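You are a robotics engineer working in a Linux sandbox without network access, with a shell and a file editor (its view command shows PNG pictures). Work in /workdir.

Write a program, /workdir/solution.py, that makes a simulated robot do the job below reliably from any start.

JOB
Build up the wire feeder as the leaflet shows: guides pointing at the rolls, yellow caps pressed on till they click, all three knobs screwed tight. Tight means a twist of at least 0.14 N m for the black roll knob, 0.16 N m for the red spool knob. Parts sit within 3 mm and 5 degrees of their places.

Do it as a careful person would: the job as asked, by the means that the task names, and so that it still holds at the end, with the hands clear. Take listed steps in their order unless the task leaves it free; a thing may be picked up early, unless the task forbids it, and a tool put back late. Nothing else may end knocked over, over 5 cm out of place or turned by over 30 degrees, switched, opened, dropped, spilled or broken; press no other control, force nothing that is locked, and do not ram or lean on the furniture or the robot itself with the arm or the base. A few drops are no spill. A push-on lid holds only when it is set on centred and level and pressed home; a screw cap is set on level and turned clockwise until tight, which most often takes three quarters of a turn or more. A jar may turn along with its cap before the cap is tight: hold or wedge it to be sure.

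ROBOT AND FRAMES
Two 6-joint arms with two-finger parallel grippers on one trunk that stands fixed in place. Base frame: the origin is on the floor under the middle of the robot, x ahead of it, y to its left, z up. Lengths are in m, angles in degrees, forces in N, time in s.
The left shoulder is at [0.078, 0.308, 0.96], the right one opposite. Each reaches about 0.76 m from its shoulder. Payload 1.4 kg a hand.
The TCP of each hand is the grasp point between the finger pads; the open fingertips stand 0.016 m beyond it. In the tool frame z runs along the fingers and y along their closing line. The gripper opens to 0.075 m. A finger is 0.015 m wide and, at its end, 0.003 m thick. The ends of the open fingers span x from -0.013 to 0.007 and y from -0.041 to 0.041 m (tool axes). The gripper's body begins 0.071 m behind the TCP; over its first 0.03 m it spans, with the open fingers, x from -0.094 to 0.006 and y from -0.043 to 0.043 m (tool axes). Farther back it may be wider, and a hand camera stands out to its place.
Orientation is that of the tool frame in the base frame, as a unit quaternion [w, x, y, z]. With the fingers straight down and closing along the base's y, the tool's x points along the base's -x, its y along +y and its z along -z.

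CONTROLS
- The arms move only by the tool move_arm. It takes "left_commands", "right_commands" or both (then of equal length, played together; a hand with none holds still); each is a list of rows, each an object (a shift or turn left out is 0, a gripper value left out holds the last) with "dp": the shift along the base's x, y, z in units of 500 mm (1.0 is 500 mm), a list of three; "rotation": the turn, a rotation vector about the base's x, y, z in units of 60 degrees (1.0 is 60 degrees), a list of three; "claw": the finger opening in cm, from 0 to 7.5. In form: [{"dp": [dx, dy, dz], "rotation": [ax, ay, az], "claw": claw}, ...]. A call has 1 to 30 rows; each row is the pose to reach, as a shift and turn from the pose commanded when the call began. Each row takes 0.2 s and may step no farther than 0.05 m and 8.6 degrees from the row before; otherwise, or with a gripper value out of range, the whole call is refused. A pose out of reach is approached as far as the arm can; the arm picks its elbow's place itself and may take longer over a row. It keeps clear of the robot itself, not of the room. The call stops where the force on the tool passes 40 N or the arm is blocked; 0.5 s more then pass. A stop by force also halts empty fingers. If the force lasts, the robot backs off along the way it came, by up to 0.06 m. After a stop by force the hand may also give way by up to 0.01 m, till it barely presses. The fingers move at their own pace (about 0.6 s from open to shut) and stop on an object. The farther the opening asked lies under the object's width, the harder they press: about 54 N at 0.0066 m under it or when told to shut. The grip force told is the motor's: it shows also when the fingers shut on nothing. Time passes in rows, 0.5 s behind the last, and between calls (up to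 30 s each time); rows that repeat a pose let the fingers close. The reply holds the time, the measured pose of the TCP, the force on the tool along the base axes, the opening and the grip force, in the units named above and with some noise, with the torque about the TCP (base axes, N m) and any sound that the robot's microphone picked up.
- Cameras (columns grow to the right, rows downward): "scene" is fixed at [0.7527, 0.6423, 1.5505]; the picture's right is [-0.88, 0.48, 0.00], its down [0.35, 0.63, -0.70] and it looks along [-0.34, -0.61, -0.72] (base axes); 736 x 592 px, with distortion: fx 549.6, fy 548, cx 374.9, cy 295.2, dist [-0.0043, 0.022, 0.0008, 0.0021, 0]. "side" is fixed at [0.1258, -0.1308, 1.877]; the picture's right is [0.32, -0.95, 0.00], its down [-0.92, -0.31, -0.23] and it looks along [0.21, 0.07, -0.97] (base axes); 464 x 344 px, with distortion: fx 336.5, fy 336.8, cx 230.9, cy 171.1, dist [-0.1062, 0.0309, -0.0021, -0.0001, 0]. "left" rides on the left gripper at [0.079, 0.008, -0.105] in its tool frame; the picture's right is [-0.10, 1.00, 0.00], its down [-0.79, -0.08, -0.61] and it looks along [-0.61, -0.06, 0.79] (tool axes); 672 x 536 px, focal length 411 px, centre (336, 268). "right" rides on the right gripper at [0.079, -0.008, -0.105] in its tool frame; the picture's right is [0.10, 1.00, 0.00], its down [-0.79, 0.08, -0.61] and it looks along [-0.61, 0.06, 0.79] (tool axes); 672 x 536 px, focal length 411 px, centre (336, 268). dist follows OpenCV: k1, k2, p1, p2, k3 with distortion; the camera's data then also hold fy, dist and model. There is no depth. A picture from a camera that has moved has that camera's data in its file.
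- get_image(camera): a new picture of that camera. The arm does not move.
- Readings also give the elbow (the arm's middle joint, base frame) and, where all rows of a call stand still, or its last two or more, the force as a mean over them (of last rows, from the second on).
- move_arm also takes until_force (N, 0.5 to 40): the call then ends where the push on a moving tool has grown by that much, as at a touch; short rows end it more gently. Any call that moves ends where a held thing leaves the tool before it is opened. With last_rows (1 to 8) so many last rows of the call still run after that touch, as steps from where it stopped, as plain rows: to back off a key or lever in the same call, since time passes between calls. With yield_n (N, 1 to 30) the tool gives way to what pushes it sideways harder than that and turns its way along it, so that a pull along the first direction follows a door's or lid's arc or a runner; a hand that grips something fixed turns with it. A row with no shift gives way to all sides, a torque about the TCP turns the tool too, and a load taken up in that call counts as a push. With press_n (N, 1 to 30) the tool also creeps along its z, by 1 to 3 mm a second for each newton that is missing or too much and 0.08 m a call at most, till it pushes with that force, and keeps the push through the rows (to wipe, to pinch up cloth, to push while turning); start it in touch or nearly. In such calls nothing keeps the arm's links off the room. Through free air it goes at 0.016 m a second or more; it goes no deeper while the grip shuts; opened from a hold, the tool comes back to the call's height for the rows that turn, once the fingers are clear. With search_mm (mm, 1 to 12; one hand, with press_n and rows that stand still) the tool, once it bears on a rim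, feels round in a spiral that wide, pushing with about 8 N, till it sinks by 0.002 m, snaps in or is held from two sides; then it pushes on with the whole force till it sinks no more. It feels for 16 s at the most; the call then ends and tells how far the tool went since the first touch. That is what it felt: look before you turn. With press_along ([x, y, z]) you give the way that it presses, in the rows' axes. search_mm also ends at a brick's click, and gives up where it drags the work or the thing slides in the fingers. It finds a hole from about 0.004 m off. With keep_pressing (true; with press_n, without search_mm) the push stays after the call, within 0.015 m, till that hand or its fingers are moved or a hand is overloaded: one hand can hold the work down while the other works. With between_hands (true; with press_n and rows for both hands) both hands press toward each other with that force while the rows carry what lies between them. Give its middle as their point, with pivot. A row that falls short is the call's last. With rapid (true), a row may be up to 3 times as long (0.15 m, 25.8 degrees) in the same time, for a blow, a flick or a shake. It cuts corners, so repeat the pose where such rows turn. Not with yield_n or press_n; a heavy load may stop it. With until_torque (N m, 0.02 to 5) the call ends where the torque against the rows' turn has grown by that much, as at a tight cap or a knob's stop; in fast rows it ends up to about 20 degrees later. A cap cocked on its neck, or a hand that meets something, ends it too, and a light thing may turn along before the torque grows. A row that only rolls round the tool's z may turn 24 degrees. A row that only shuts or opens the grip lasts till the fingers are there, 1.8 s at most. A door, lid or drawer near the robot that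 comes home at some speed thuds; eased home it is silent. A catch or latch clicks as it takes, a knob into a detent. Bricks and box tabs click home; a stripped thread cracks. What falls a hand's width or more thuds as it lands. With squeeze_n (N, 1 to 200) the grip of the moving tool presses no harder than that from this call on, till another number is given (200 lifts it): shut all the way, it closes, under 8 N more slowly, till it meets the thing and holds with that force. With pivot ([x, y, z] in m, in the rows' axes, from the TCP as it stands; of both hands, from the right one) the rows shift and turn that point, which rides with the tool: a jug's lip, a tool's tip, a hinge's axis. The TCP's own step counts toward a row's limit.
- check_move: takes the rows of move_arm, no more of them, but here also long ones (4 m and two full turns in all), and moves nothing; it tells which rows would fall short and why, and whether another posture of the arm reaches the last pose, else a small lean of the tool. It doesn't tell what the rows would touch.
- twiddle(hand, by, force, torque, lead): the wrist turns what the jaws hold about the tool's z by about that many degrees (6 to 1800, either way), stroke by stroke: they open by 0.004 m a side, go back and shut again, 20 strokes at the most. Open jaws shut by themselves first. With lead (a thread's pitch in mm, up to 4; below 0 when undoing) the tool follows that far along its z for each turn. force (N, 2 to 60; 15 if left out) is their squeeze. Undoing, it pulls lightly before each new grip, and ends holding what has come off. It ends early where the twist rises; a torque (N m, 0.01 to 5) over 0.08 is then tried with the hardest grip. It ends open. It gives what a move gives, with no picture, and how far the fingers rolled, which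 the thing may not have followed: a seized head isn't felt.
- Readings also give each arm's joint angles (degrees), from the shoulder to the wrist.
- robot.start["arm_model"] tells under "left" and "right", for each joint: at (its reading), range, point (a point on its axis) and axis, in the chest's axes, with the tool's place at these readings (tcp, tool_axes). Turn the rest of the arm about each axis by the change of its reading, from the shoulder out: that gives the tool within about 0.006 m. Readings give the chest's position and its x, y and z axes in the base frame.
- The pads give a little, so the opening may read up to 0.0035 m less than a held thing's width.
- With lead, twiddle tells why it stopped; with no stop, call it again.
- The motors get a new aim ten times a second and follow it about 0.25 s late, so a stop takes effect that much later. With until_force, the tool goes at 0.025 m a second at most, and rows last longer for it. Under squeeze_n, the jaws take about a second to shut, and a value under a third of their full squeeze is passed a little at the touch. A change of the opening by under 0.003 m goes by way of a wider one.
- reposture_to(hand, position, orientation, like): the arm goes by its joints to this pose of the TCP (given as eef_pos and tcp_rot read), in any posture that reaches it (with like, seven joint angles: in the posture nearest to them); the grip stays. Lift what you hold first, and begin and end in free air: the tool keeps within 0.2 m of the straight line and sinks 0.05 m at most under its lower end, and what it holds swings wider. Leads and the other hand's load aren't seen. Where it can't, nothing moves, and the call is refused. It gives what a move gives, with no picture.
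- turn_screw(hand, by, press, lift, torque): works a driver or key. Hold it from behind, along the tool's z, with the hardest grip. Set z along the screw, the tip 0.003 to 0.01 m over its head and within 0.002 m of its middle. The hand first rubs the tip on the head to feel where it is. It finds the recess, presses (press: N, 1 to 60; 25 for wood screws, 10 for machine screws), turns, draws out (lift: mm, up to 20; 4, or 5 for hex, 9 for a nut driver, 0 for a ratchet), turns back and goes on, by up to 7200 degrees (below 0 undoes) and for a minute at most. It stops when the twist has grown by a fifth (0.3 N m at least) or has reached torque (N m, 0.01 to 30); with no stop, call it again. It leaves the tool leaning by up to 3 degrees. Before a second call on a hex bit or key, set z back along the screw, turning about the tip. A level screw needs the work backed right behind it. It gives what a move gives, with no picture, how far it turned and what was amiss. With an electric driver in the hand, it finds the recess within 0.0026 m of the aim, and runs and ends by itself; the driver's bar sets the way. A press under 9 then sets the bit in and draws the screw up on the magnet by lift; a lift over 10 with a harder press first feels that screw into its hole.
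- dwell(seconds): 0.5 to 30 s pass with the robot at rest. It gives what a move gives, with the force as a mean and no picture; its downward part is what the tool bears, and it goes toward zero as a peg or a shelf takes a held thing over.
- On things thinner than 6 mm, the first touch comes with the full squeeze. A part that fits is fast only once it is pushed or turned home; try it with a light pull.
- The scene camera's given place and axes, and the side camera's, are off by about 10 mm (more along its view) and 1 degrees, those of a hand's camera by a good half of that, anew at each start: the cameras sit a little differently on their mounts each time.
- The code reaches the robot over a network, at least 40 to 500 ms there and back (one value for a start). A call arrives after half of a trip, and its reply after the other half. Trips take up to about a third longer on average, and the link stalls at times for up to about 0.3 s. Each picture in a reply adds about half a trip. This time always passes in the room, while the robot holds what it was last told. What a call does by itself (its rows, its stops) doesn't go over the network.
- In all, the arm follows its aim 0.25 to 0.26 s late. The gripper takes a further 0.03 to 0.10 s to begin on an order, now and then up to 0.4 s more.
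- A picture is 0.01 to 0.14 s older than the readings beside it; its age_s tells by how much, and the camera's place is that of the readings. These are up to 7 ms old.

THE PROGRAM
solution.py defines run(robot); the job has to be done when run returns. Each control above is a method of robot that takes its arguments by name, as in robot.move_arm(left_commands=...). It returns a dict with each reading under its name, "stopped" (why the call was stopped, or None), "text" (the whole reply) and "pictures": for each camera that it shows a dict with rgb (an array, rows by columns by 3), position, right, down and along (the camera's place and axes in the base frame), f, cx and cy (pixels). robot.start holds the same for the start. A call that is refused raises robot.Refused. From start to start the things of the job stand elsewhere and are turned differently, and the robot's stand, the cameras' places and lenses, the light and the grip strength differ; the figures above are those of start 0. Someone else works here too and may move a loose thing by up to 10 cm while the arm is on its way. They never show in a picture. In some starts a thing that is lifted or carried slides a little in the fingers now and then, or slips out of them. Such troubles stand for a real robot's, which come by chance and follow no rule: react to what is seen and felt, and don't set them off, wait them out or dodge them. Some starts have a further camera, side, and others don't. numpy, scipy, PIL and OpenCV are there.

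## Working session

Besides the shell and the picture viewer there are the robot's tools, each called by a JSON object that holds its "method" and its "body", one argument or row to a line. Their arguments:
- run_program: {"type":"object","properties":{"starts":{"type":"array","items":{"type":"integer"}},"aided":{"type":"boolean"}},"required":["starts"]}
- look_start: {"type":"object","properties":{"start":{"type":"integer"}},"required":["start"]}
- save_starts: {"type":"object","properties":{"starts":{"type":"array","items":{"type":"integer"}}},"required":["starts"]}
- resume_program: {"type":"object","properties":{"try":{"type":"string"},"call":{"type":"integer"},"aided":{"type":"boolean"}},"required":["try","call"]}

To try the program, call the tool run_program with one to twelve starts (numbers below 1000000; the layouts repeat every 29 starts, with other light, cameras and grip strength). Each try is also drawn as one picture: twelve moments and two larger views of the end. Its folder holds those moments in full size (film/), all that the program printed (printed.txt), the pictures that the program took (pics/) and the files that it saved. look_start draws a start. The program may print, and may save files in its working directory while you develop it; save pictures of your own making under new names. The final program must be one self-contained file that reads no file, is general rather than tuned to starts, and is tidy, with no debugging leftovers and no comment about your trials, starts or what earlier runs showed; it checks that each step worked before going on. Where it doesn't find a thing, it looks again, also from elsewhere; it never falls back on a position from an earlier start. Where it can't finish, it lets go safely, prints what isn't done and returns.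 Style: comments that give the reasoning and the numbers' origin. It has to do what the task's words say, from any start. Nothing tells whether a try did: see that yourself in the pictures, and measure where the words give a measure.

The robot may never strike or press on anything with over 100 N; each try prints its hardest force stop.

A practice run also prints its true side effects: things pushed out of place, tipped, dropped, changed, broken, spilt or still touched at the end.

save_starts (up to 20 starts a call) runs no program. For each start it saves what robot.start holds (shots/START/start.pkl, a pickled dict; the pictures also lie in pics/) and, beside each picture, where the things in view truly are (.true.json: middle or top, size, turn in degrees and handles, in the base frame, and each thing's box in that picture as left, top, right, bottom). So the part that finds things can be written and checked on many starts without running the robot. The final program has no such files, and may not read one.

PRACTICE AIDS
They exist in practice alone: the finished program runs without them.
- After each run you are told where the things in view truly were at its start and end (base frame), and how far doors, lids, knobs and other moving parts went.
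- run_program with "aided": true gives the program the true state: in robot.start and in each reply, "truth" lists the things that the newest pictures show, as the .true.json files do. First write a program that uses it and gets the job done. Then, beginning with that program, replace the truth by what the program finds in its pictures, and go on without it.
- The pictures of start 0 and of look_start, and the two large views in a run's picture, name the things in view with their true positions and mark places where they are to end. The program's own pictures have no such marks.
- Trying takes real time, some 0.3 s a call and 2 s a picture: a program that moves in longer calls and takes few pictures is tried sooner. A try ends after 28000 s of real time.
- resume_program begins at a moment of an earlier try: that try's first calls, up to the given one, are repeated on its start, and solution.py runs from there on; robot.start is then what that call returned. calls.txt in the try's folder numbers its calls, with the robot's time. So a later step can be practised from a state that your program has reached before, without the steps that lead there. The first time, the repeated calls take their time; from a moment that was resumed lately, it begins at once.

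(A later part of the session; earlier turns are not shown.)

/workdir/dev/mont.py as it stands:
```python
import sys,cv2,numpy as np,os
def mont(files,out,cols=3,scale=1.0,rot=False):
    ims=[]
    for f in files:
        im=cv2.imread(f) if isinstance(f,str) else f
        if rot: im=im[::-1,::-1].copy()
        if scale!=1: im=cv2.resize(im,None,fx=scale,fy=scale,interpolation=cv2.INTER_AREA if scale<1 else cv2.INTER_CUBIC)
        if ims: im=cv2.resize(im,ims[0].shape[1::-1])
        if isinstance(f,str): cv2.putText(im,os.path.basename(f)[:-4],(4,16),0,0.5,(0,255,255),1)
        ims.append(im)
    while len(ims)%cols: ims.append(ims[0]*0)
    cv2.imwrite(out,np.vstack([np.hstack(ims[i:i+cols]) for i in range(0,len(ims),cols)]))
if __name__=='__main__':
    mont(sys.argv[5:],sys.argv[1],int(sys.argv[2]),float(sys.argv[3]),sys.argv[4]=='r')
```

{"method": "run_program", "body": {
  "starts": [446074,735168,431514,538689,823861,625506,258619,648563,162809,190282,8159,119257]
}}

```text
start 446074: the program ran to its end; ended at 2517 s after 1078 calls; force stops 0; side effects: none; picture: runs/028_start446074/film.png
truly, at the start (base frame, m): white inlet guide middle [0.347, 0.211, 0.756], turned 100.0 degrees; green middle guide middle [0.432, 0.294, 0.756], turned 126.0 degrees; brass outlet guide middle [0.425, -0.271, 0.756], turned -67.0 degrees; brass pinion middle [0.443, -0.44, 0.75], turned -41.0 degrees; grey drive gear middle [0.363, 0.075, 0.75], turned 120.0 degrees; steel feed roll middle [0.596, 0.214, 0.746], turned -70.0 degrees; red pressure arm middle [0.503, 0.249, 0.752], turned 151.0 degrees; grey drive gear middle [0.355, -0.146, 0.75], turned -141.0 degrees; steel feed roll middle [0.522, -0.328, 0.746], turned -80.0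 degrees; red pressure arm middle [0.606, -0.397, 0.752], turned 46.0 degrees; blue wire spool middle [0.701, 0.277, 0.762], turned -73.0 degrees; black roll knob middle [0.594, 0.274, 0.751], turned -124.0 degrees; yellow pivot cap middle [0.351, 0.331, 0.748], turned 115.0 degrees; black roll knob middle [0.483, -0.529, 0.751], turned -68.0 degrees; yellow pivot cap middle [0.51, -0.443, 0.748], turned 122.0 degrees; red spool knob middle [0.57, -0.511, 0.75], turned 137.0 degrees
truly, at the end (base frame, m): white inlet guide middle [0.488, -0.029, 0.798], turned -89.0 degrees; green middle guide middle [0.489, -0.105, 0.798], turned 92.0 degrees; brass outlet guide middle [0.488, -0.181, 0.798], turned -90.0 degrees; brass pinion middle [0.455, -0.105, 0.792], turned 0.0 degrees; grey drive gear middle [0.473, -0.141, 0.792], turned 85.0 degrees; steel feed roll middle [0.474, -0.141, 0.796], turned -87.0 degrees; red pressure arm middle [0.51, -0.069, 0.794], turned -90.0 degrees; grey drive gear middle [0.473, -0.069, 0.792], turned 176.0 degrees; steel feed roll middle [0.473, -0.069, 0.796], turned -78.0 degrees; red pressure arm middle [0.511, -0.141, 0.794], turned -91.0 degrees; blue wire spool middle [0.521, 0.058, 0.807], turned -134.0 degrees; black roll knob middle [0.473, -0.141, 0.813], turned -153.0 degrees; yellow pivot cap middle [0.522, -0.121, 0.816], turned 116.0 degrees; black roll knob middle [0.473, -0.069, 0.813], turned 8.0 degrees; yellow pivot cap middle [0.522, -0.049, 0.816], turned 168.0 degrees; red spool knob middle [0.521, 0.058, 0.84], turned -150.0 degrees
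brass outlet guide: the part has left the fingers
The wire feeder is built up.

start 735168: the program ran to its end; ended at 2144 s after 941 calls; force stops 0; side effects: none; picture: runs/028_start735168/film.png
truly, at the start (base frame, m): white inlet guide middle [0.416, 0.23, 0.756], turned 162.0 degrees; green middle guide middle [0.37, 0.232, 0.756], turned 93.0 degrees; brass outlet guide middle [0.446, -0.339, 0.756], turned 5.0 degrees; brass pinion middle [0.564, -0.526, 0.75], turned 41.0 degrees; grey drive gear middle [0.319, 0.029, 0.75], turned -30.0 degrees; steel feed roll middle [0.345, 0.291, 0.746], turned -108.0 degrees; red pressure arm middle [0.41, 0.342, 0.752], turned 89.0 degrees; grey drive gear middle [0.344, -0.327, 0.75], turned 0.0 degrees; steel feed roll middle [0.393, -0.411, 0.746], turned -2.0 degrees; red pressure arm middle [0.321, -0.21, 0.752], turned 10.0 degrees; blue wire spool middle [0.591, 0.281, 0.762], turned -107.0 degrees; black roll knob middle [0.447, 0.482, 0.751], turned 129.0 degrees; yellow pivot cap middle [0.376, 0.434, 0.748], turned -164.0 degrees; black roll knob middle [0.514, -0.426, 0.751], turned 133.0 degrees; yellow pivot cap middle [0.461, -0.399, 0.748], turned -70.0 degrees; red spool knob middle [0.543, -0.29, 0.75], turned -163.0 degrees
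truly, at the end (base frame, m): white inlet guide middle [0.439, -0.029, 0.798], turned -89.0 degrees; green middle guide middle [0.438, -0.105, 0.798], turned 90.0 degrees; brass outlet guide middle [0.438, -0.181, 0.798], turned -90.0 degrees; brass pinion middle [0.406, -0.105, 0.792], turned 90.0 degrees; grey drive gear middle [0.423, -0.141, 0.792], turned -25.0 degrees; steel feed roll middle [0.423, -0.141, 0.796], turned -151.0 degrees; red pressure arm middle [0.46, -0.141, 0.794], turned -90.0 degrees; grey drive gear middle [0.423, -0.069, 0.792], turned 99.0 degrees; steel feed roll middle [0.422, -0.069, 0.796], turned 14.0 degrees; red pressure arm middle [0.46, -0.069, 0.794], turned -90.0 degrees; blue wire spool middle [0.471, 0.059, 0.807], turned -135.0 degrees; black roll knob middle [0.423, -0.141, 0.813], turned 59.0 degrees; yellow pivot cap middle [0.472, -0.121, 0.816], turned 122.0 degrees; black roll knob middle [0.423, -0.069, 0.813], turned -168.0 degrees; yellow pivot cap middle [0.472, -0.049, 0.816], turned -26.0 degrees; red spool knob middle [0.471, 0.058, 0.84], turned -105.0 degrees
The wire feeder is built up.

start 431514: the program ran to its end; ended at 2487 s after 1054 calls; force stops 0; side effects: none; picture: runs/028_start431514/film.png
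truly, at the start (base frame, m): white inlet guide middle [0.413, 0.043, 0.756], turned 106.0 degrees; green middle guide middle [0.47, 0.161, 0.756], turned 157.0 degrees; brass outlet guide middle [0.5, -0.378, 0.756], turned -16.0 degrees; brass pinion middle [0.429, -0.401, 0.75], turned -75.0 degrees; grey drive gear middle [0.684, 0.211, 0.75], turned -96.0 degrees; steel feed roll middle [0.608, 0.173, 0.746], turned 88.0 degrees; red pressure arm middle [0.398, 0.4, 0.752], turned -77.0 degrees; grey drive gear middle [0.416, -0.02, 0.75], turned 30.0 degrees; steel feed roll middle [0.577, -0.428, 0.746], turned 36.0 degrees; red pressure arm middle [0.425, -0.284, 0.752], turned 119.0 degrees; blue wire spool middle [0.679, 0.331, 0.762], turned -82.0 degrees; black roll knob middle [0.487, 0.28, 0.751], turned -4.0 degrees; yellow pivot cap middle [0.428, 0.107, 0.748], turned 153.0 degrees; black roll knob middle [0.496, -0.511, 0.751], turned 126.0 degrees; yellow pivot cap middle [0.409, -0.599, 0.748], turned 119.0 degrees; red spool knob middle [0.569, -0.491, 0.75], turned 25.0 degrees
truly, at the end (base frame, m): white inlet guide middle [0.539, -0.079, 0.798], turned -90.0 degrees; green middle guide middle [0.539, -0.155, 0.798], turned 90.0 degrees; brass outlet guide middle [0.538, -0.231, 0.798], turned -90.0 degrees; brass pinion middle [0.505, -0.155, 0.792], turned -90.0 degrees; grey drive gear middle [0.523, -0.191, 0.792], turned -176.0 degrees; steel feed roll middle [0.523, -0.191, 0.796], turned 13.0 degrees; red pressure arm middle [0.56, -0.191, 0.794], turned -90.0 degrees; grey drive gear middle [0.523, -0.119, 0.792], turned -28.0 degrees; steel feed roll middle [0.523, -0.119, 0.796], turned 48.0 degrees; red pressure arm middle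 [0.56, -0.119, 0.794], turned -90.0 degrees; blue wire spool middle [0.571, 0.008, 0.807], turned -120.0 degrees; black roll knob middle [0.523, -0.191, 0.813], turned -64.0 degrees; yellow pivot cap middle [0.572, -0.171, 0.816], turned 121.0 degrees; black roll knob middle [0.523, -0.119, 0.813], turned -162.0 degrees; yellow pivot cap middle [0.572, -0.099, 0.816], turned 166.0 degrees; red spool knob middle [0.571, 0.008, 0.84], turned 90.0 degrees
grey drive gear: the part has left the fingers
steel feed roll: the part has left the fingers
The wire feeder is built up.

start 538689: the program ran to its end; ended at 2643 s after 1140 calls; force stops 0; side effects: none; picture: runs/028_start538689/film.png
truly, at the start (base frame, m): white inlet guide middle [0.466, 0.317, 0.756], turned -95.0 degrees; green middle guide middle [0.563, 0.375, 0.756], turned -155.0 degrees; brass outlet guide middle [0.408, -0.264, 0.756], turned 140.0 degrees; brass pinion middle [0.417, -0.125, 0.75], turned 77.0 degrees; grey drive gear middle [0.419, 0.08, 0.75], turned -147.0 degrees; steel feed roll middle [0.657, 0.247, 0.746], turned -81.0 degrees; red pressure arm middle [0.584, 0.252, 0.752], turned 7.0 degrees; grey drive gear middle [0.433, -0.044, 0.75], turned 108.0 degrees; steel feed roll middle [0.659, -0.289, 0.746], turned 16.0 degrees; red pressure arm middle [0.594, -0.286, 0.752], turned 94.0 degrees; blue wire spool middle [0.683, 0.356, 0.762], turned -5.0 degrees; black roll knob middle [0.525, 0.447, 0.751], turned -95.0 degrees; yellow pivot cap middle [0.432, 0.366, 0.748], turned 165.0 degrees; black roll knob middle [0.581, -0.37, 0.751], turned 94.0 degrees; yellow pivot cap middle [0.531, -0.309, 0.748], turned 99.0 degrees; red spool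 knob middle [0.775, -0.385, 0.75], turned -152.0 degrees
truly, at the end (base frame, m): white inlet guide middle [0.539, 0.021, 0.798], turned -90.0 degrees; green middle guide middle [0.539, -0.055, 0.798], turned -90.0 degrees; brass outlet guide middle [0.538, -0.131, 0.798], turned -89.0 degrees; brass pinion middle [0.505, -0.055, 0.792], turned 90.0 degrees; grey drive gear middle [0.523, -0.019, 0.792], turned -147.0 degrees; steel feed roll middle [0.523, -0.019, 0.796], turned -110.0 degrees; red pressure arm middle [0.561, -0.019, 0.794], turned -90.0 degrees; grey drive gear middle [0.523, -0.091, 0.792], turned 84.0 degrees; steel feed roll middle [0.523, -0.091, 0.796], turned 46.0 degrees; red pressure arm middle [0.56, -0.091, 0.794], turned -90.0 degrees; blue wire spool middle [0.571, 0.108, 0.807], turned -45.0 degrees; black roll knob middle [0.523, -0.019, 0.813], turned -130.0 degrees; yellow pivot cap middle [0.572, 0.001, 0.816], turned 123.0 degrees; black roll knob middle [0.523, -0.091, 0.813], turned 128.0 degrees; yellow pivot cap middle [0.572, -0.071, 0.816], turned 129.0 degrees; red spool knob middle [0.571, 0.108, 0.84], turned -60.0 degrees
red pressure arm: the part is not seen in the hand
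The wire feeder is built up.

start 823861: the program ran to its end; ended at 2487 s after 1086 calls; force stops 0; side effects: none; picture: runs/028_start823861/film.png
truly, at the start (base frame, m): white inlet guide middle [0.387, 0.125, 0.756], turned 122.0 degrees; green middle guide middle [0.524, 0.243, 0.756], turned -80.0 degrees; brass outlet guide middle [0.357, -0.275, 0.756], turned 112.0 degrees; brass pinion middle [0.393, -0.484, 0.75], turned 37.0 degrees; grey drive gear middle [0.361, 0.033, 0.75], turned -81.0 degrees; steel feed roll middle [0.366, 0.279, 0.746], turned 143.0 degrees; red pressure arm middle [0.584, 0.207, 0.752], turned -70.0 degrees; grey drive gear middle [0.367, -0.137, 0.75], turned -148.0 degrees; steel feed roll middle [0.51, -0.349, 0.746], turned 107.0 degrees; red pressure arm middle [0.623, -0.396, 0.752], turned 53.0 degrees; blue wire spool middle [0.705, 0.309, 0.762], turned -89.0 degrees; black roll knob middle [0.467, 0.391, 0.751], turned -84.0 degrees; yellow pivot cap middle [0.436, 0.313, 0.748], turned -141.0 degrees; black roll knob middle [0.519, -0.56, 0.751], turned -34.0 degrees; yellow pivot cap middle [0.401, -0.419, 0.748], turned -5.0 degrees; red spool knob middle [0.471, -0.446, 0.75], turned 103.0 degrees
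truly, at the end (base frame, m): white inlet guide middle [0.488, -0.029, 0.798], turned -91.0 degrees; green middle guide middle [0.488, -0.105, 0.798], turned -90.0 degrees; brass outlet guide middle [0.489, -0.181, 0.798], turned -90.0 degrees; brass pinion middle [0.455, -0.105, 0.792], turned 90.0 degrees; grey drive gear middle [0.473, -0.141, 0.792], turned -112.0 degrees; steel feed roll middle [0.473, -0.141, 0.796], turned 79.0 degrees; red pressure arm middle [0.511, -0.069, 0.794], turned -90.0 degrees; grey drive gear middle [0.473, -0.069, 0.792], turned -102.0 degrees; steel feed roll middle [0.473, -0.068, 0.796], turned 108.0 degrees; red pressure arm middle [0.51, -0.141, 0.794], turned -90.0 degrees; blue wire spool middle [0.521, 0.058, 0.807], turned -135.0 degrees; black roll knob middle [0.473, -0.141, 0.813], turned -129.0 degrees; yellow pivot cap middle [0.522, -0.121, 0.816], turned 177.0 degrees; black roll knob middle [0.473, -0.069, 0.813], turned 39.0 degrees; yellow pivot cap middle [0.522, -0.049, 0.816], turned 40.0 degrees; red spool knob middle [0.521, 0.058, 0.84], turned 180.0 degrees
yellow pivot cap: the cap does not click
The wire feeder is built up.

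start 625506: the program ran to its end; ended at 2220 s after 988 calls; force stops 0; side effects: none; picture: runs/028_start625506/film.png
truly, at the start (base frame, m): white inlet guide middle [0.344, 0.208, 0.756], turned 14.0 degrees; green middle guide middle [0.493, 0.242, 0.756], turned -64.0 degrees; brass outlet guide middle [0.547, -0.286, 0.756], turned 9.0 degrees; brass pinion middle [0.651, -0.18, 0.75], turned 73.0 degrees; grey drive gear middle [0.518, 0.437, 0.75], turned 73.0 degrees; steel feed roll middle [0.43, 0.164, 0.746], turned 83.0 degrees; red pressure arm middle [0.352, -0.048, 0.752], turned -6.0 degrees; grey drive gear middle [0.361, -0.188, 0.75], turned 155.0 degrees; steel feed roll middle [0.418, -0.361, 0.746], turned 161.0 degrees; red pressure arm middle [0.485, -0.472, 0.752], turned -179.0 degrees; blue wire spool middle [0.677, 0.407, 0.762], turned -85.0 degrees; black roll knob middle [0.449, 0.332, 0.751], turned -158.0 degrees; yellow pivot cap middle [0.367, 0.275, 0.748], turned -118.0 degrees; black roll knob middle [0.56, -0.342, 0.751], turned 64.0 degrees; yellow pivot cap middle [0.511, -0.401, 0.748], turned 51.0 degrees; red spool knob middle [0.618, -0.307, 0.75], turned 43.0 degrees
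truly, at the end (base frame, m): white inlet guide middle [0.488, -0.029, 0.798], turned -89.0 degrees; green middle guide middle [0.488, -0.105, 0.798], turned -89.0 degrees; brass outlet guide middle [0.488, -0.181, 0.798], turned -90.0 degrees; brass pinion middle [0.455, -0.105, 0.792], turned 90.0 degrees; grey drive gear middle [0.473, -0.141, 0.792], turned 21.0 degrees; steel feed roll middle [0.473, -0.141, 0.796], turned 37.0 degrees; red pressure arm middle [0.51, -0.069, 0.794], turned -90.0 degrees; grey drive gear middle [0.473, -0.069, 0.792], turned 123.0 degrees; steel feed roll middle [0.473, -0.069, 0.796], turned 175.0 degrees; red pressure arm middle [0.51, -0.141, 0.794], turned -90.0 degrees; blue wire spool middle [0.521, 0.058, 0.807], turned -120.0 degrees; black roll knob middle [0.473, -0.141, 0.813], turned 167.0 degrees; yellow pivot cap middle [0.522, -0.121, 0.816], turned -158.0 degrees; black roll knob middle [0.473, -0.069, 0.813], turned 108.0 degrees; yellow pivot cap middle [0.522, -0.049, 0.816], turned 96.0 degrees; red spool knob middle [0.521, 0.058, 0.84], turned 105.0 degrees
The wire feeder is built up.

start 258619: the program ran to its end; ended at 2109 s after 952 calls; force stops 0; side effects: none; picture: runs/028_start258619/film.png
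truly, at the start (base frame, m): white inlet guide middle [0.305, 0.208, 0.756], turned -111.0 degrees; green middle guide middle [0.413, 0.307, 0.756], turned 29.0 degrees; brass outlet guide middle [0.326, -0.263, 0.756], turned -5.0 degrees; brass pinion middle [0.564, -0.352, 0.75], turned 21.0 degrees; grey drive gear middle [0.446, 0.148, 0.75], turned 101.0 degrees; steel feed roll middle [0.525, 0.11, 0.746], turned -86.0 degrees; red pressure arm middle [0.297, -0.007, 0.752], turned 162.0 degrees; grey drive gear middle [0.365, -0.323, 0.75], turned -133.0 degrees; steel feed roll middle [0.413, -0.396, 0.746], turned -100.0 degrees; red pressure arm middle [0.337, -0.204, 0.752], turned -175.0 degrees; blue wire spool middle [0.655, 0.3, 0.762], turned -118.0 degrees; black roll knob middle [0.504, 0.33, 0.751], turned -15.0 degrees; yellow pivot cap middle [0.415, 0.424, 0.748], turned -69.0 degrees; black roll knob middle [0.375, -0.495, 0.751], turned -43.0 degrees; yellow pivot cap middle [0.292, -0.446, 0.748], turned -1.0 degrees; red spool knob middle [0.7, -0.353, 0.75], turned -83.0 degrees
truly, at the end (base frame, m): white inlet guide middle [0.438, -0.079, 0.798], turned -90.0 degrees; green middle guide middle [0.438, -0.155, 0.798], turned -91.0 degrees; brass outlet guide middle [0.438, -0.231, 0.798], turned -90.0 degrees; brass pinion middle [0.405, -0.155, 0.792], turned 0.0 degrees; grey drive gear middle [0.423, -0.191, 0.792], turned 61.0 degrees; steel feed roll middle [0.423, -0.191, 0.796], turned -130.0 degrees; red pressure arm middle [0.46, -0.191, 0.794], turned -90.0 degrees; grey drive gear middle [0.423, -0.119, 0.792], turned -42.0 degrees; steel feed roll middle [0.422, -0.119, 0.796], turned -84.0 degrees; red pressure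 arm middle [0.46, -0.119, 0.794], turned -90.0 degrees; blue wire spool middle [0.471, 0.008, 0.807], turned -134.0 degrees; black roll knob middle [0.423, -0.191, 0.813], turned -60.0 degrees; yellow pivot cap middle [0.472, -0.171, 0.816], turned -128.0 degrees; black roll knob middle [0.423, -0.119, 0.813], turned 39.0 degrees; yellow pivot cap middle [0.472, -0.099, 0.816], turned 73.0 degrees; red spool knob middle [0.471, 0.008, 0.84], turned -15.0 degrees
The wire feeder is built up.

start 648563: the program ran to its end; ended at 2119 s after 984 calls; force stops 0; side effects: none; picture: runs/028_start648563/film.png
truly, at the start (base frame, m): white inlet guide middle [0.329, 0.176, 0.756], turned -80.0 degrees; green middle guide middle [0.387, 0.199, 0.756], turned -90.0 degrees; brass outlet guide middle [0.387, -0.346, 0.756], turned -110.0 degrees; brass pinion middle [0.411, -0.428, 0.75], turned -123.0 degrees; grey drive gear middle [0.321, 0.037, 0.75], turned -85.0 degrees; steel feed roll middle [0.471, 0.19, 0.746], turned 108.0 degrees; red pressure arm middle [0.553, 0.077, 0.752], turned 15.0 degrees; grey drive gear middle [0.566, -0.149, 0.75], turned 41.0 degrees; steel feed roll middle [0.5, -0.357, 0.746], turned 121.0 degrees; red pressure arm middle [0.346, -0.103, 0.752], turned -89.0 degrees; blue wire spool middle [0.603, 0.211, 0.762], turned 60.0 degrees; black roll knob middle [0.345, 0.396, 0.751], turned -87.0 degrees; yellow pivot cap middle [0.281, 0.216, 0.748], turned 150.0 degrees; black roll knob middle [0.548, -0.417, 0.751], turned 42.0 degrees; yellow pivot cap middle [0.442, -0.576, 0.748], turned -67.0 degrees; red spool knob middle [0.656, -0.389, 0.75], turned 157.0 degrees
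truly, at the end (base frame, m): white inlet guide middle [0.439, -0.078, 0.798], turned -90.0 degrees; green middle guide middle [0.438, -0.155, 0.798], turned 89.0 degrees; brass outlet guide middle [0.438, -0.231, 0.798], turned -89.0 degrees; brass pinion middle [0.405, -0.155, 0.792], turned -90.0 degrees; grey drive gear middle [0.423, -0.119, 0.792], turned -150.0 degrees; steel feed roll middle [0.423, -0.191, 0.796], turned 47.0 degrees; red pressure arm middle [0.46, -0.119, 0.794], turned -90.0 degrees; grey drive gear middle [0.423, -0.191, 0.792], turned 56.0 degrees; steel feed roll middle [0.423, -0.119, 0.796], turned 137.0 degrees; red pressure arm middle [0.461, -0.191, 0.794], turned -90.0 degrees; blue wire spool middle [0.471, 0.008, 0.807], turned 60.0 degrees; black roll knob middle [0.423, -0.191, 0.813], turned 150.0 degrees; yellow pivot cap middle [0.472, -0.171, 0.816], turned 92.0 degrees; black roll knob middle [0.423, -0.119, 0.813], turned 107.0 degrees; yellow pivot cap middle [0.472, -0.099, 0.816], turned -5.0 degrees; red spool knob middle [0.471, 0.008, 0.84], turned -151.0 degrees
brass outlet guide: the fingers did not close on the part
black roll knob: the part is not found within reach
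The wire feeder is built up.

start 162809: the program ran to its end; ended at 2156 s after 994 calls; force stops 0; side effects: none; picture: runs/028_start162809/film.png
truly, at the start (base frame, m): white inlet guide middle [0.313, 0.052, 0.756], turned -33.0 degrees; green middle guide middle [0.419, 0.225, 0.756], turned 105.0 degrees; brass outlet guide middle [0.399, -0.382, 0.756], turned -24.0 degrees; brass pinion middle [0.597, -0.363, 0.75], turned -50.0 degrees; grey drive gear middle [0.487, 0.335, 0.75], turned 5.0 degrees; steel feed roll middle [0.375, 0.204, 0.746], turned 9.0 degrees; red pressure arm middle [0.577, -0.006, 0.752], turned -171.0 degrees; grey drive gear middle [0.545, -0.569, 0.75], turned 115.0 degrees; steel feed roll middle [0.378, -0.445, 0.746], turned -102.0 degrees; red pressure arm middle [0.519, -0.396, 0.752], turned 51.0 degrees; blue wire spool middle [0.605, 0.281, 0.762], turned 109.0 degrees; black roll knob middle [0.393, 0.406, 0.751], turned -146.0 degrees; yellow pivot cap middle [0.393, 0.346, 0.748], turned -41.0 degrees; black roll knob middle [0.434, -0.428, 0.751], turned 149.0 degrees; yellow pivot cap middle [0.394, -0.51, 0.748], turned -128.0 degrees; red spool knob middle [0.634, -0.49, 0.75], turned 46.0 degrees
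truly, at the end (base frame, m): white inlet guide middle [0.439, -0.079, 0.798], turned -90.0 degrees; green middle guide middle [0.438, -0.155, 0.798], turned 90.0 degrees; brass outlet guide middle [0.439, -0.231, 0.798], turned -90.0 degrees; brass pinion middle [0.405, -0.155, 0.792], turned 0.0 degrees; grey drive gear middle [0.423, -0.119, 0.792], turned -60.0 degrees; steel feed roll middle [0.423, -0.191, 0.796], turned -33.0 degrees; red pressure arm middle [0.461, -0.191, 0.794], turned -90.0 degrees; grey drive gear middle [0.423, -0.191, 0.792], turned 159.0 degrees; steel feed roll middle [0.423, -0.119, 0.796], turned -73.0 degrees; red pressure arm middle [0.46, -0.119, 0.794], turned -90.0 degrees; blue wire spool middle [0.471, 0.008, 0.807], turned 60.0 degrees; black roll knob middle [0.423, -0.191, 0.813], turned 154.0 degrees; yellow pivot cap middle [0.472, -0.171, 0.816], turned -77.0 degrees; black roll knob middle [0.423, -0.119, 0.813], turned -149.0 degrees; yellow pivot cap middle [0.472, -0.099, 0.816], turned -87.0 degrees; red spool knob middle [0.471, 0.008, 0.84], turned 105.0 degrees
red pressure arm: the part has left the fingers
red pressure arm: the fingers do not get round the part
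The wire feeder is built up.

start 190282: the program ran to its end; ended at 2458 s after 1023 calls; force stops 0; side effects: none; picture: runs/028_start190282/film.png
truly, at the start (base frame, m): white inlet guide middle [0.366, 0.067, 0.756], turned -3.0 degrees; green middle guide middle [0.445, 0.171, 0.756], turned -145.0 degrees; brass outlet guide middle [0.418, -0.302, 0.756], turned 91.0 degrees; brass pinion middle [0.36, -0.297, 0.75], turned 58.0 degrees; grey drive gear middle [0.636, 0.032, 0.75], turned 51.0 degrees; steel feed roll middle [0.593, 0.295, 0.746], turned -58.0 degrees; red pressure arm middle [0.604, 0.213, 0.752], turned -57.0 degrees; grey drive gear middle [0.444, -0.435, 0.75], turned -77.0 degrees; steel feed roll middle [0.582, -0.3, 0.746], turned 24.0 degrees; red pressure arm middle [0.37, -0.201, 0.752], turned 36.0 degrees; blue wire spool middle [0.71, 0.336, 0.762], turned 56.0 degrees; black roll knob middle [0.47, 0.412, 0.751], turned 153.0 degrees; yellow pivot cap middle [0.406, 0.404, 0.748], turned -157.0 degrees; black roll knob middle [0.603, -0.503, 0.751], turned -124.0 degrees; yellow pivot cap middle [0.368, -0.47, 0.748], turned 176.0 degrees; red spool knob middle [0.449, -0.368, 0.75], turned 107.0 degrees
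truly, at the end (base frame, m): white inlet guide middle [0.488, -0.029, 0.798], turned -90.0 degrees; green middle guide middle [0.489, -0.104, 0.798], turned -89.0 degrees; brass outlet guide middle [0.488, -0.181, 0.798], turned -90.0 degrees; brass pinion middle [0.455, -0.105, 0.792], turned 89.0 degrees; grey drive gear middle [0.473, -0.141, 0.792], turned 41.0 degrees; steel feed roll middle [0.473, -0.141, 0.796], turned -85.0 degrees; red pressure arm middle [0.51, -0.141, 0.794], turned -90.0 degrees; grey drive gear middle [0.473, -0.069, 0.792], turned 25.0 degrees; steel feed roll middle [0.473, -0.069, 0.796], turned 24.0 degrees; red pressure arm middle [0.51, -0.069, 0.794], turned -90.0 degrees; blue wire spool middle [0.521, 0.058, 0.807], turned 0.0 degrees; black roll knob middle [0.473, -0.069, 0.813], turned 107.0 degrees; yellow pivot cap middle [0.522, -0.121, 0.816], turned 146.0 degrees; black roll knob middle [0.473, -0.141, 0.813], turned -61.0 degrees; yellow pivot cap middle [0.522, -0.049, 0.816], turned -122.0 degrees; red spool knob middle [0.521, 0.058, 0.84], turned 180.0 degrees
blue wire spool: the part has left the fingers
The wire feeder is built up.

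start 8159: the program ran to its end; ended at 2160 s after 1041 calls; force stops 0; side effects: none; picture: runs/028_start8159/film.png
truly, at the start (base frame, m): white inlet guide middle [0.22, 0.324, 0.756], turned -84.0 degrees; green middle guide middle [0.18, 0.51, 0.756], turned -179.0 degrees; brass outlet guide middle [0.476, 0.144, 0.756], turned -124.0 degrees; brass pinion middle [0.655, 0.213, 0.75], turned 53.0 degrees; grey drive gear middle [0.218, 0.458, 0.75], turned 77.0 degrees; steel feed roll middle [0.261, 0.588, 0.746], turned 25.0 degrees; red pressure arm middle [0.381, 0.578, 0.752], turned 114.0 degrees; grey drive gear middle [0.498, 0.475, 0.75], turned -153.0 degrees; steel feed roll middle [0.724, 0.256, 0.746], turned -122.0 degrees; red pressure arm middle [0.595, 0.115, 0.752], turned -103.0 degrees; blue wire spool middle [0.205, 0.737, 0.762], turned -155.0 degrees; yellow pivot cap middle [0.066, 0.609, 0.748], turned -132.0 degrees; black roll knob middle [0.681, 0.141, 0.751], turned 29.0 degrees; yellow pivot cap middle [0.525, 0.049, 0.748], turned -86.0 degrees; red spool knob middle [0.726, 0.062, 0.75], turned -115.0 degrees
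truly, at the end (base frame, m): white inlet guide middle [0.401, 0.36, 0.798], turned -44.0 degrees; green middle guide middle [0.455, 0.307, 0.798], turned 133.0 degrees; brass outlet guide middle [0.508, 0.253, 0.798], turned -45.0 degrees; brass pinion middle [0.432, 0.283, 0.792], turned 45.0 degrees; grey drive gear middle [0.418, 0.321, 0.792], turned 60.0 degrees; steel feed roll middle [0.418, 0.321, 0.796], turned -52.0 degrees; red pressure arm middle [0.445, 0.348, 0.794], turned -45.0 degrees; grey drive gear middle [0.469, 0.27, 0.792], turned 145.0 degrees; steel feed roll middle [0.469, 0.27, 0.796], turned 177.0 degrees; red pressure arm middle [0.496, 0.297, 0.794], turned -45.0 degrees; blue wire spool middle [0.362, 0.445, 0.807], turned -180.0 degrees; black roll knob middle [0.47, 0.27, 0.813], turned -46.0 degrees; yellow pivot cap middle [0.439, 0.37, 0.816], turned 156.0 degrees; black roll knob middle [0.419, 0.321, 0.813], turned 18.0 degrees; yellow pivot cap middle [0.49, 0.319, 0.816], turned -55.0 degrees; red spool knob middle [0.363, 0.445, 0.84], turned -45.0 degrees
The wire feeder is built up.

start 119257: the program ran to its end; ended at 1968 s after 1009 calls; force stops 0; side effects: none; picture: runs/028_start119257/film.png
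truly, at the start (base frame, m): white inlet guide middle [0.491, 0.276, 0.756], turned 95.0 degrees; green middle guide middle [0.36, 0.214, 0.756], turned 113.0 degrees; brass outlet guide middle [0.308, -0.153, 0.756], turned 95.0 degrees; brass pinion middle [0.566, -0.457, 0.75], turned -59.0 degrees; grey drive gear middle [0.312, -0.041, 0.75], turned -72.0 degrees; steel feed roll middle [0.442, 0.339, 0.746], turned 142.0 degrees; red pressure arm middle [0.331, 0.11, 0.752], turned -31.0 degrees; grey drive gear middle [0.59, -0.222, 0.75], turned 89.0 degrees; steel feed roll middle [0.397, -0.354, 0.746], turned 83.0 degrees; red pressure arm middle [0.337, -0.278, 0.752], turned -90.0 degrees; blue wire spool middle [0.566, 0.254, 0.762], turned -180.0 degrees; black roll knob middle [0.361, 0.314, 0.751], turned 116.0 degrees; yellow pivot cap middle [0.395, 0.415, 0.748], turned 106.0 degrees; black roll knob middle [0.526, -0.533, 0.751], turned -101.0 degrees; yellow pivot cap middle [0.453, -0.491, 0.748], turned 26.0 degrees; red spool knob middle [0.684, -0.246, 0.75], turned 175.0 degrees
truly, at the end (base frame, m): white inlet guide middle [0.438, -0.029, 0.798], turned -90.0 degrees; green middle guide middle [0.439, -0.105, 0.798], turned 91.0 degrees; brass outlet guide middle [0.438, -0.18, 0.798], turned -90.0 degrees; brass pinion middle [0.405, -0.105, 0.792], turned 0.0 degrees; grey drive gear middle [0.423, -0.069, 0.792], turned -46.0 degrees; steel feed roll middle [0.423, -0.14, 0.796], turned 66.0 degrees; red pressure arm middle [0.46, -0.141, 0.794], turned -90.0 degrees; grey drive gear middle [0.423, -0.141, 0.792], turned 82.0 degrees; steel feed roll middle [0.423, -0.068, 0.796], turned 99.0 degrees; red pressure arm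 middle [0.46, -0.069, 0.794], turned -90.0 degrees; blue wire spool middle [0.471, 0.059, 0.807], turned 180.0 degrees; black roll knob middle [0.423, -0.141, 0.813], turned 86.0 degrees; yellow pivot cap middle [0.472, -0.121, 0.816], turned 54.0 degrees; black roll knob middle [0.423, -0.069, 0.813], turned -25.0 degrees; yellow pivot cap middle [0.472, -0.049, 0.816], turned 86.0 degrees; red spool knob middle [0.471, 0.058, 0.84], turned -136.0 degrees
grey drive gear: the part has left the fingers
The wire feeder is built up.
```

```bash
cd /workdir/runs/028_start823861; ls . film | head -40; wc calls.txt; head -c 900 calls.txt; echo ...; tail -c 1500 calls.txt; grep -c -i 'snap' ../028_*/calls.txt; ls pics | tail -5
```

```text
.:
calls.txt
film
film.png
pics
printed.txt
solution.py

film:
00_0s.png
01_52s.png
02_109s.png
03_231s.png
04_366s.png
05_562s.png
06_787s.png
07_969s.png
08_1199s.png
09_1641s.png
10_2031s.png
11_2487s.png
 1086  4344 24501 calls.txt
1 1.1 s reposture_to
2 2.0 s reposture_to
3 6.0 s move_arm
4 7.0 s reposture_to
5 8.1 s reposture_to
6 9.1 s reposture_to
7 13.7 s move_arm
8 14.7 s reposture_to
9 15.0 s get_image
10 17.0 s reposture_to
11 23.8 s move_arm
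12 24.7 s reposture_to
13 25.0 s get_image
14 26.5 s reposture_to
15 30.7 s move_arm
16 31.7 s reposture_to
17 31.9 s get_image
18 33.1 s reposture_to
19 37.9 s move_arm
20 38.9 s reposture_to
21 39.2 s get_image
22 40.4 s reposture_to
23 44.8 s move_arm
24 45.8 s reposture_to
25 46.0 s get_image
26 47.2 s reposture_to
27 52.0 s move_arm
28 53.0 s reposture_to
29 53.3 s get_image
30 54.5 s reposture_to
31 58.3 s move_arm
32 59.3 s reposture_to
33 59.5 s get_image
34 67.4 s reposture_to
35 73.0 s move_arm
36 74.0 s reposture_to
37 74.2 s get_image
38 76.3 s reposture_to
39 80.9 s move_arm
40 81.9 s reposture_to
41 82.2 s get_image
42 84.8 s reposture_to
43 88.2 s move_a...
 2334.4 s move_arm
1025 2335.9 s move_arm
1026 2342.7 s move_arm
1027 2343.7 s reposture_to
1028 2344.8 s move_arm
1029 2348.2 s move_arm
1030 2350.8 s move_arm
1031 2353.6 s move_arm
1032 2355.0 s move_arm
1033 2362.0 s move_arm
1034 2363.0 s reposture_to
1035 2364.4 s move_arm
1036 2367.8 s move_arm
1037 2370.4 s move_arm
1038 2373.2 s move_arm
1039 2374.6 s move_arm
1040 2381.4 s move_arm
1041 2382.4 s reposture_to
1042 2383.5 s move_arm
1043 2386.9 s move_arm
1044 2389.5 s move_arm
1045 2392.3 s move_arm
1046 2393.8 s move_arm
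1047 2400.6 s move_arm
1048 2401.5 s reposture_to
1049 2402.6 s move_arm
1050 2406.0 s move_arm
1051 2409.1 s move_arm
1052 2411.9 s move_arm
1053 2413.3 s move_arm
1054 2420.1 s move_arm
1055 2421.1 s reposture_to
1056 2422.6 s move_arm
1057 2426.0 s move_arm
1058 2428.6 s move_arm
1059 2431.5 s move_arm
1060 2432.9 s move_arm
1061 2439.7 s move_arm
1062 2440.7 s reposture_to
1063 2441.7 s move_arm
1064 2442.6 s move_arm
1065 2446.0 s move_arm
1066 2448.7 s move_arm
1067 2450.2 s move_arm
1068 2455.4 s move_arm
1069 2456.3 s reposture_to
1070 2457.3 s move_arm
1071 2458.7 s move_arm
1072 2459.6 s move_arm
1073 2461.1 s move_arm
1074 2464.1 s move_arm
1075 2464.4 s get_image
1076 2466.2 s reposture_to
1077 2470.2 s move_arm
1078 2471.2 s reposture_to
1079 2471.4 s get_image
1080 2473.3 s reposture_to
1081 2476.6 s move_arm
1082 2477.6 s reposture_to
1083 2477.8 s get_image
1084 2479.1 s reposture_to
1085 2485.8 s move_arm
1086 2486.8 s reposture_to
../028_start119257/calls.txt:0
../028_start162809/calls.txt:0
../028_start190282/calls.txt:0
../028_start258619/calls.txt:0
../028_start431514/calls.txt:0
../028_start446074/calls.txt:0
../028_start538689/calls.txt:0
../028_start625506/calls.txt:0
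../028_start648563/calls.txt:0
../028_start735168/calls.txt:0
../028_start8159/calls.txt:0
../028_start823861/calls.txt:0
994_right.png
996_right.json
996_right.png
999_right.json
999_right.png
```

View /workdir/runs/028_start823861/film.png

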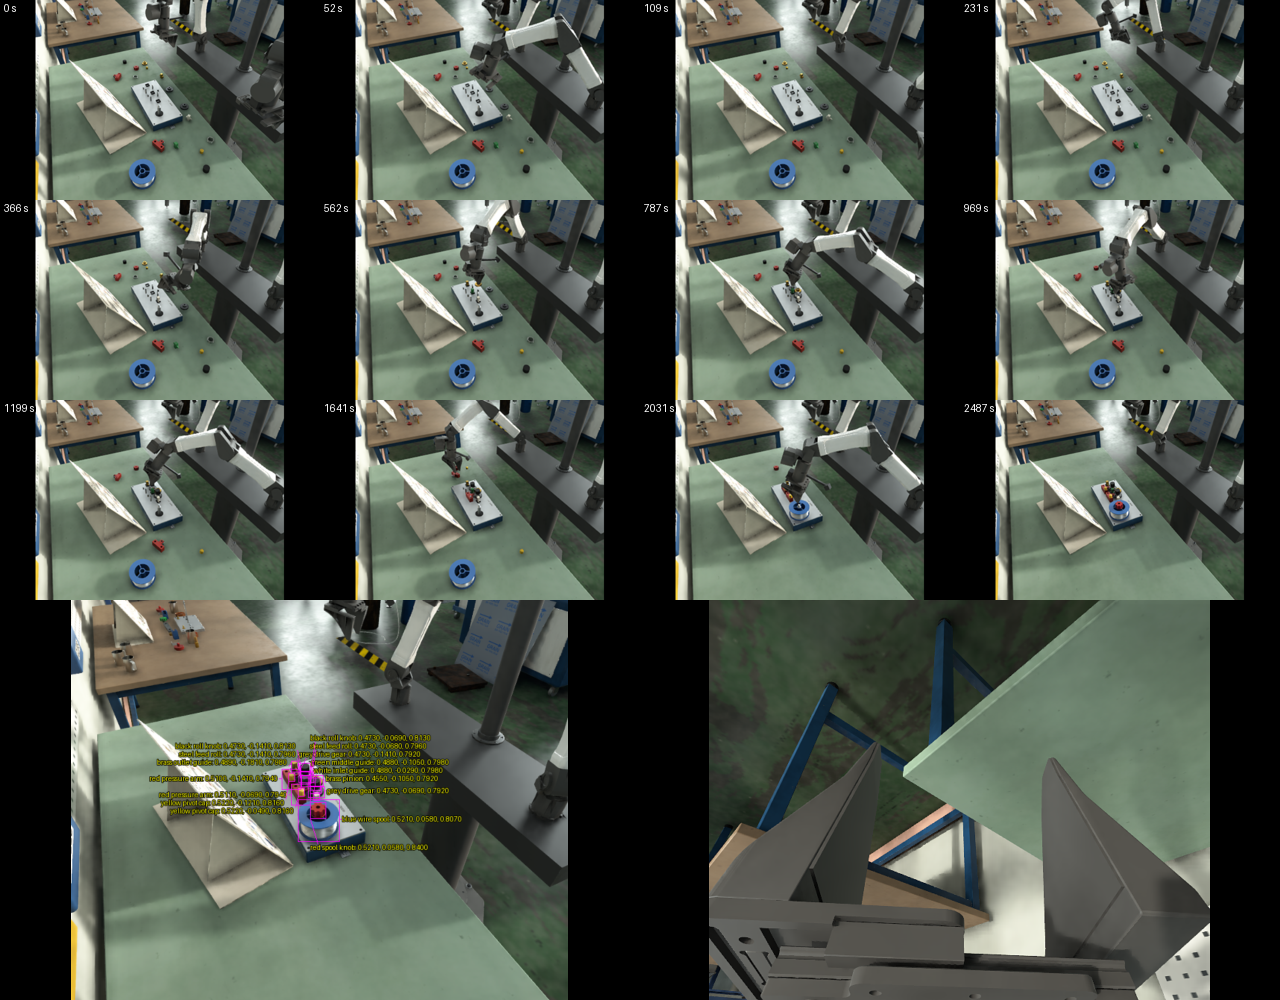

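```bash
cd /workdir/dev; cat > last.py <<'E'
import glob,cv2,sys,numpy as np
from mont import mont
ims=[]
for d in sorted(glob.glob(f'/workdir/runs/{sys.argv[1]}_*')):
    f=max(glob.glob(d+'/pics/*.png'),key=lambda f:int(f.split('/')[-1].split('_')[0]));im=cv2.imread(f)[:380].copy()
    cv2.putText(im,d.split('start')[1],(4,26),0,.9,(0,255,255),2);ims.append(im)
mont(ims,'/workdir/v/p.png',3,0.85)
E
python last.py 028; for s in 823861 538689 648563 162809; do echo $s; ls ../runs/028_start$s/pics | grep png | sort -n | sed 's/.png//;s/_left/l/;s/_right/r/' | tr '\n' ' '; echo; done
```

```text
823861
000l 000r 000_scene 000_side 011_scene 016l 021l 026l 031l 036l 041l 047l 052l 057l 062l 067l 072l 077l 082l 091r 096r 100r 105r 110r 114r 119r 124r 129r 133r 138r 142r 147r 151r 160l 173l 182r 193r 196r 207r 212r 221l 235l 244r 253r 258r 265r 270r 281r 287r 293r 303r 309r 314r 323r 329r 335r 339r 343r 354r 360r 365r 375r 380r 386r 395l 407l 409l 411l 418l 423l 432r 440r 443r 451r 457r 573r 581l 591l 593l 598l 605l 614r 739r 743r 751l 760l 762l 764l 772l 777l 784r 797r 803r 815r 818r 824r 830r 839r 846r 853l 864l 866l 869l 888l 896r 906r 909r 915r 919r 927l 931l 948l 952l 960l 962l 964l 975l 982r 994r 996r 999r 1008r 1016l 1145l 1149l 1153l 
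538689
000l 000r 000_scene 000_side 011_scene 017l 023l 028l 033l 038l 043l 049l 054l 059l 064l 069l 074l 079l 084l 093r 098r 102r 107r 111r 116r 121r 126r 131r 135r 140r 144r 149r 153r 161l 173l 175l 178l 185l 189l 201l 203l 205l 212l 218l 227r 238r 240r 247r 252r 257r 268r 271r 277r 286l 295l 297l 299l 306l 317r 328r 330r 332r 339r 348l 360l 362l 369l 379r 390r 392r 394r 399r 405r 410r 417l 427l 429l 433l 440l 447l 593l 602r 610r 613r 621r 628r 760r 764r 772l 786l 795r 805r 807r 809r 813r 820r 832r 836r 846r 848r 850r 857r 863r 867r 881r 886r 896r 898r 900r 907r 915l 926l 933l 941r 951r 958r 962r 970l 978l 985l 994r 1001r 1007r 1019r 1028l 1037l 1039l 1043l 1050l 1057l 1205l 1209l 
648563
000l 000r 000_scene 000_side 011_scene 018l 023l 028l 033l 038l 043l 049l 054l 059l 064l 069l 074l 079l 084l 093r 098r 102r 107r 112r 116r 122r 127r 132r 136r 141r 145r 150r 154r 159r 168r 171r 179r 188l 202l 212r 223r 229r 234r 243r 248r 256r 263r 268r 277r 280r 287r 292r 302r 308r 314r 327r 329r 331r 338r 344r 354r 362r 370l 381l 388l 393l 402r 412r 416r 424r 430r 545r 553l 557l 561l 573l 583r 592r 595r 602r 608r 715r 719r 723r 731l 746l 755r 764r 770r 776r 787r 789r 791r 798r 803r 813r 820r 826r 838r 841r 847r 851r 859l 871l 873l 880l 888r 897r 899r 906r 914r 1034r 1038r 1042r 1046r 1050r 
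162809
000l 000r 000_scene 000_side 011_scene 017l 023l 028l 033l 038l 043l 049l 054l 059l 064l 069l 074l 079l 084l 093r 098r 102r 107r 112r 117r 123r 128r 132r 137r 141r 146r 150r 155r 159r 169r 176r 181r 189l 205l 212r 221r 228r 232r 241r 248r 252r 256r 265r 267r 274r 282l 292l 294l 301l 310r 321r 323r 325r 333r 338r 347r 354r 359r 370r 372r 380r 385r 389r 398r 401r 408r 414r 538r 547l 559l 561l 566l 580l 585l 591l 601r 724r 728r 732r 748r 752r 765r 767r 773r 778r 789r 800r 802r 804r 812r 818r 826r 829r 835r 843l 854l 860l 865l 869l 877l 880l 887l 894r 904r 908r 915r 923l 1051l 1055l 1059l 
```

View /workdir/v/p.png

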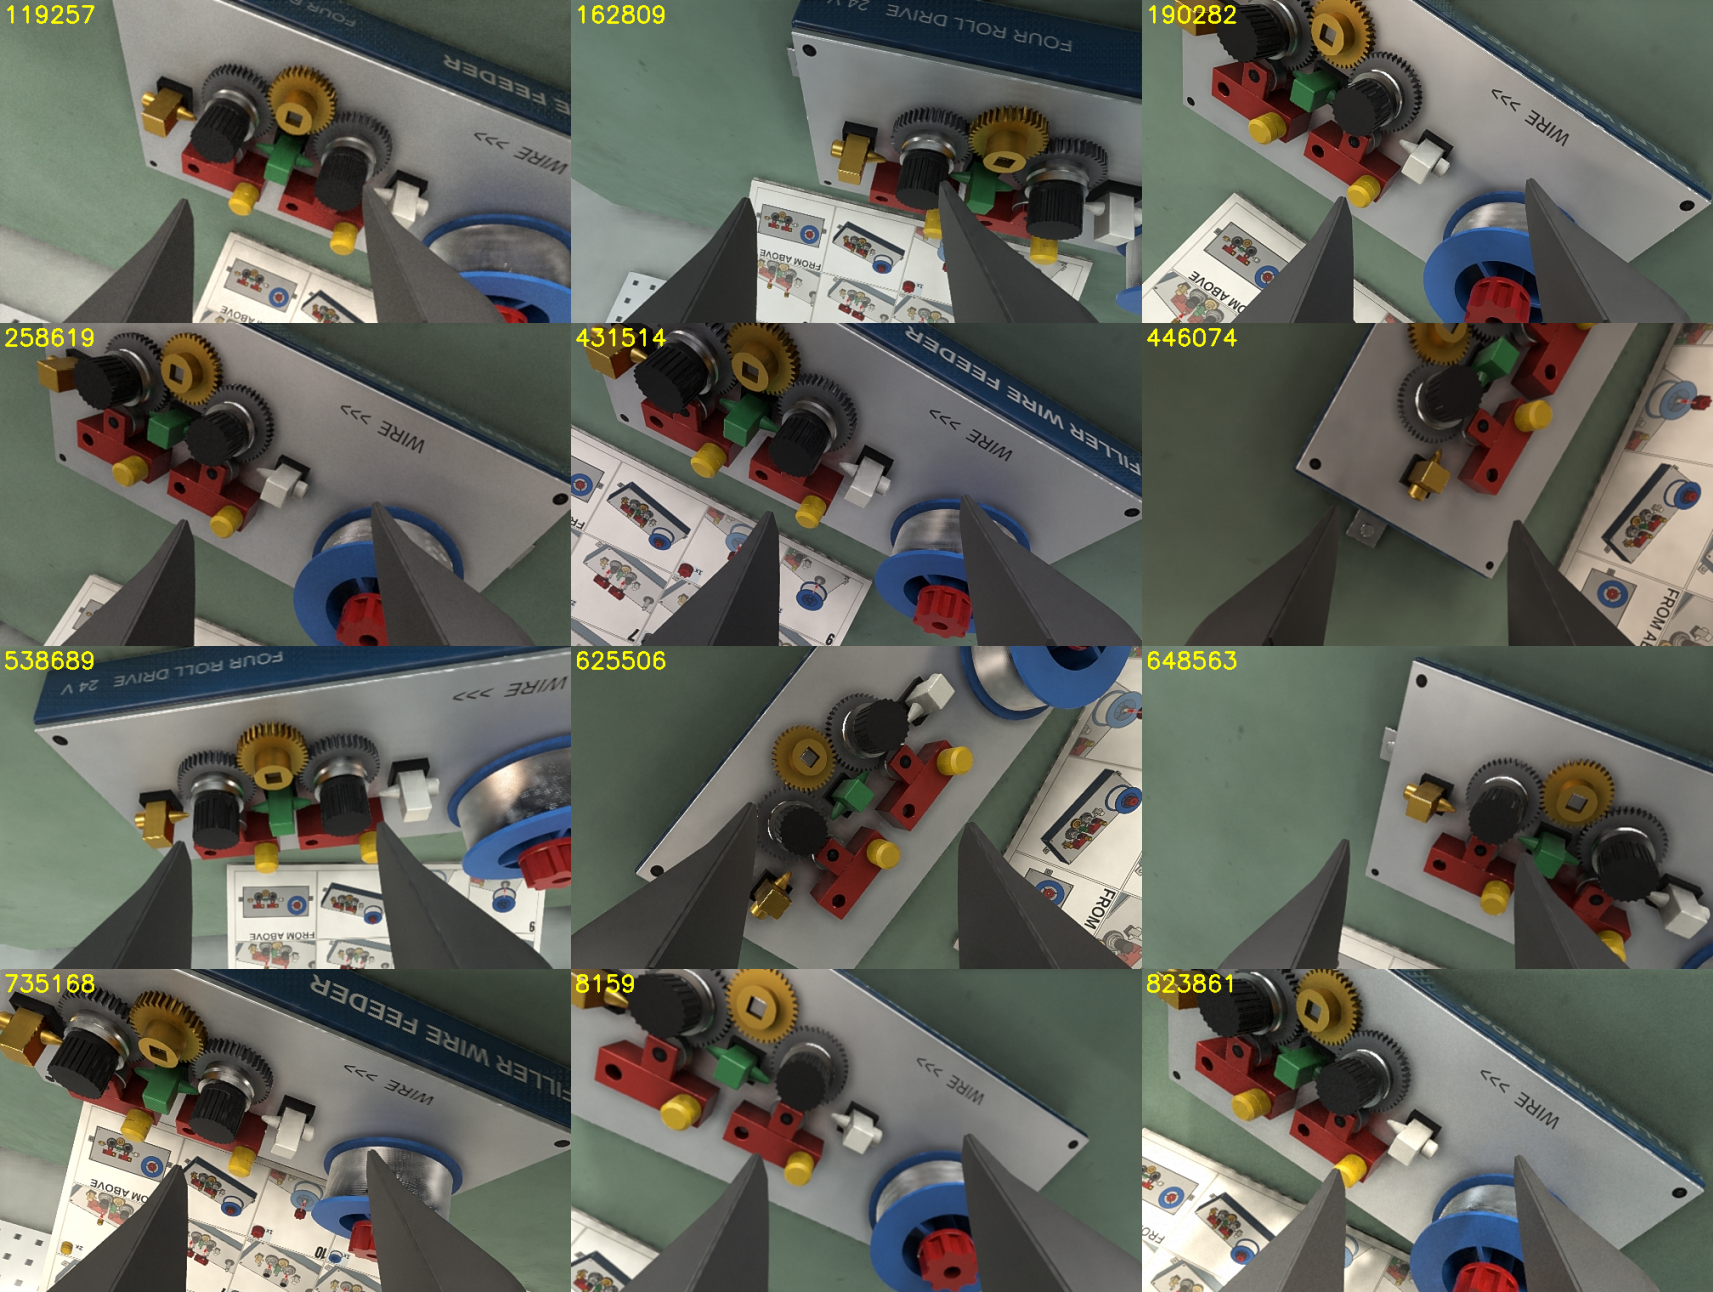

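```bash
cd /workdir/dev; cat > raw.py <<'E'
import glob,cv2,sys
from mont import mont
ims=[]
for a in sys.argv[2:]:
    if ':' in a: st,a=a.split(':')
    im=cv2.imread(glob.glob(f'/workdir/runs/{sys.argv[1]}_start{st}/pics/{int(a):03d}_*.png')[0])[:440].copy();cv2.putText(im,f'{st}:{a}',(4,26),0,.9,(0,255,255),2);ims.append(im)
mont(ims,'/workdir/v/p.png',4,0.65)
E
python raw.py 028 823861:864 869 888 538689:820 832 836 648563:202 212 223 229 234 243 162809:728 732 748 752
```

```text
(no output)
```

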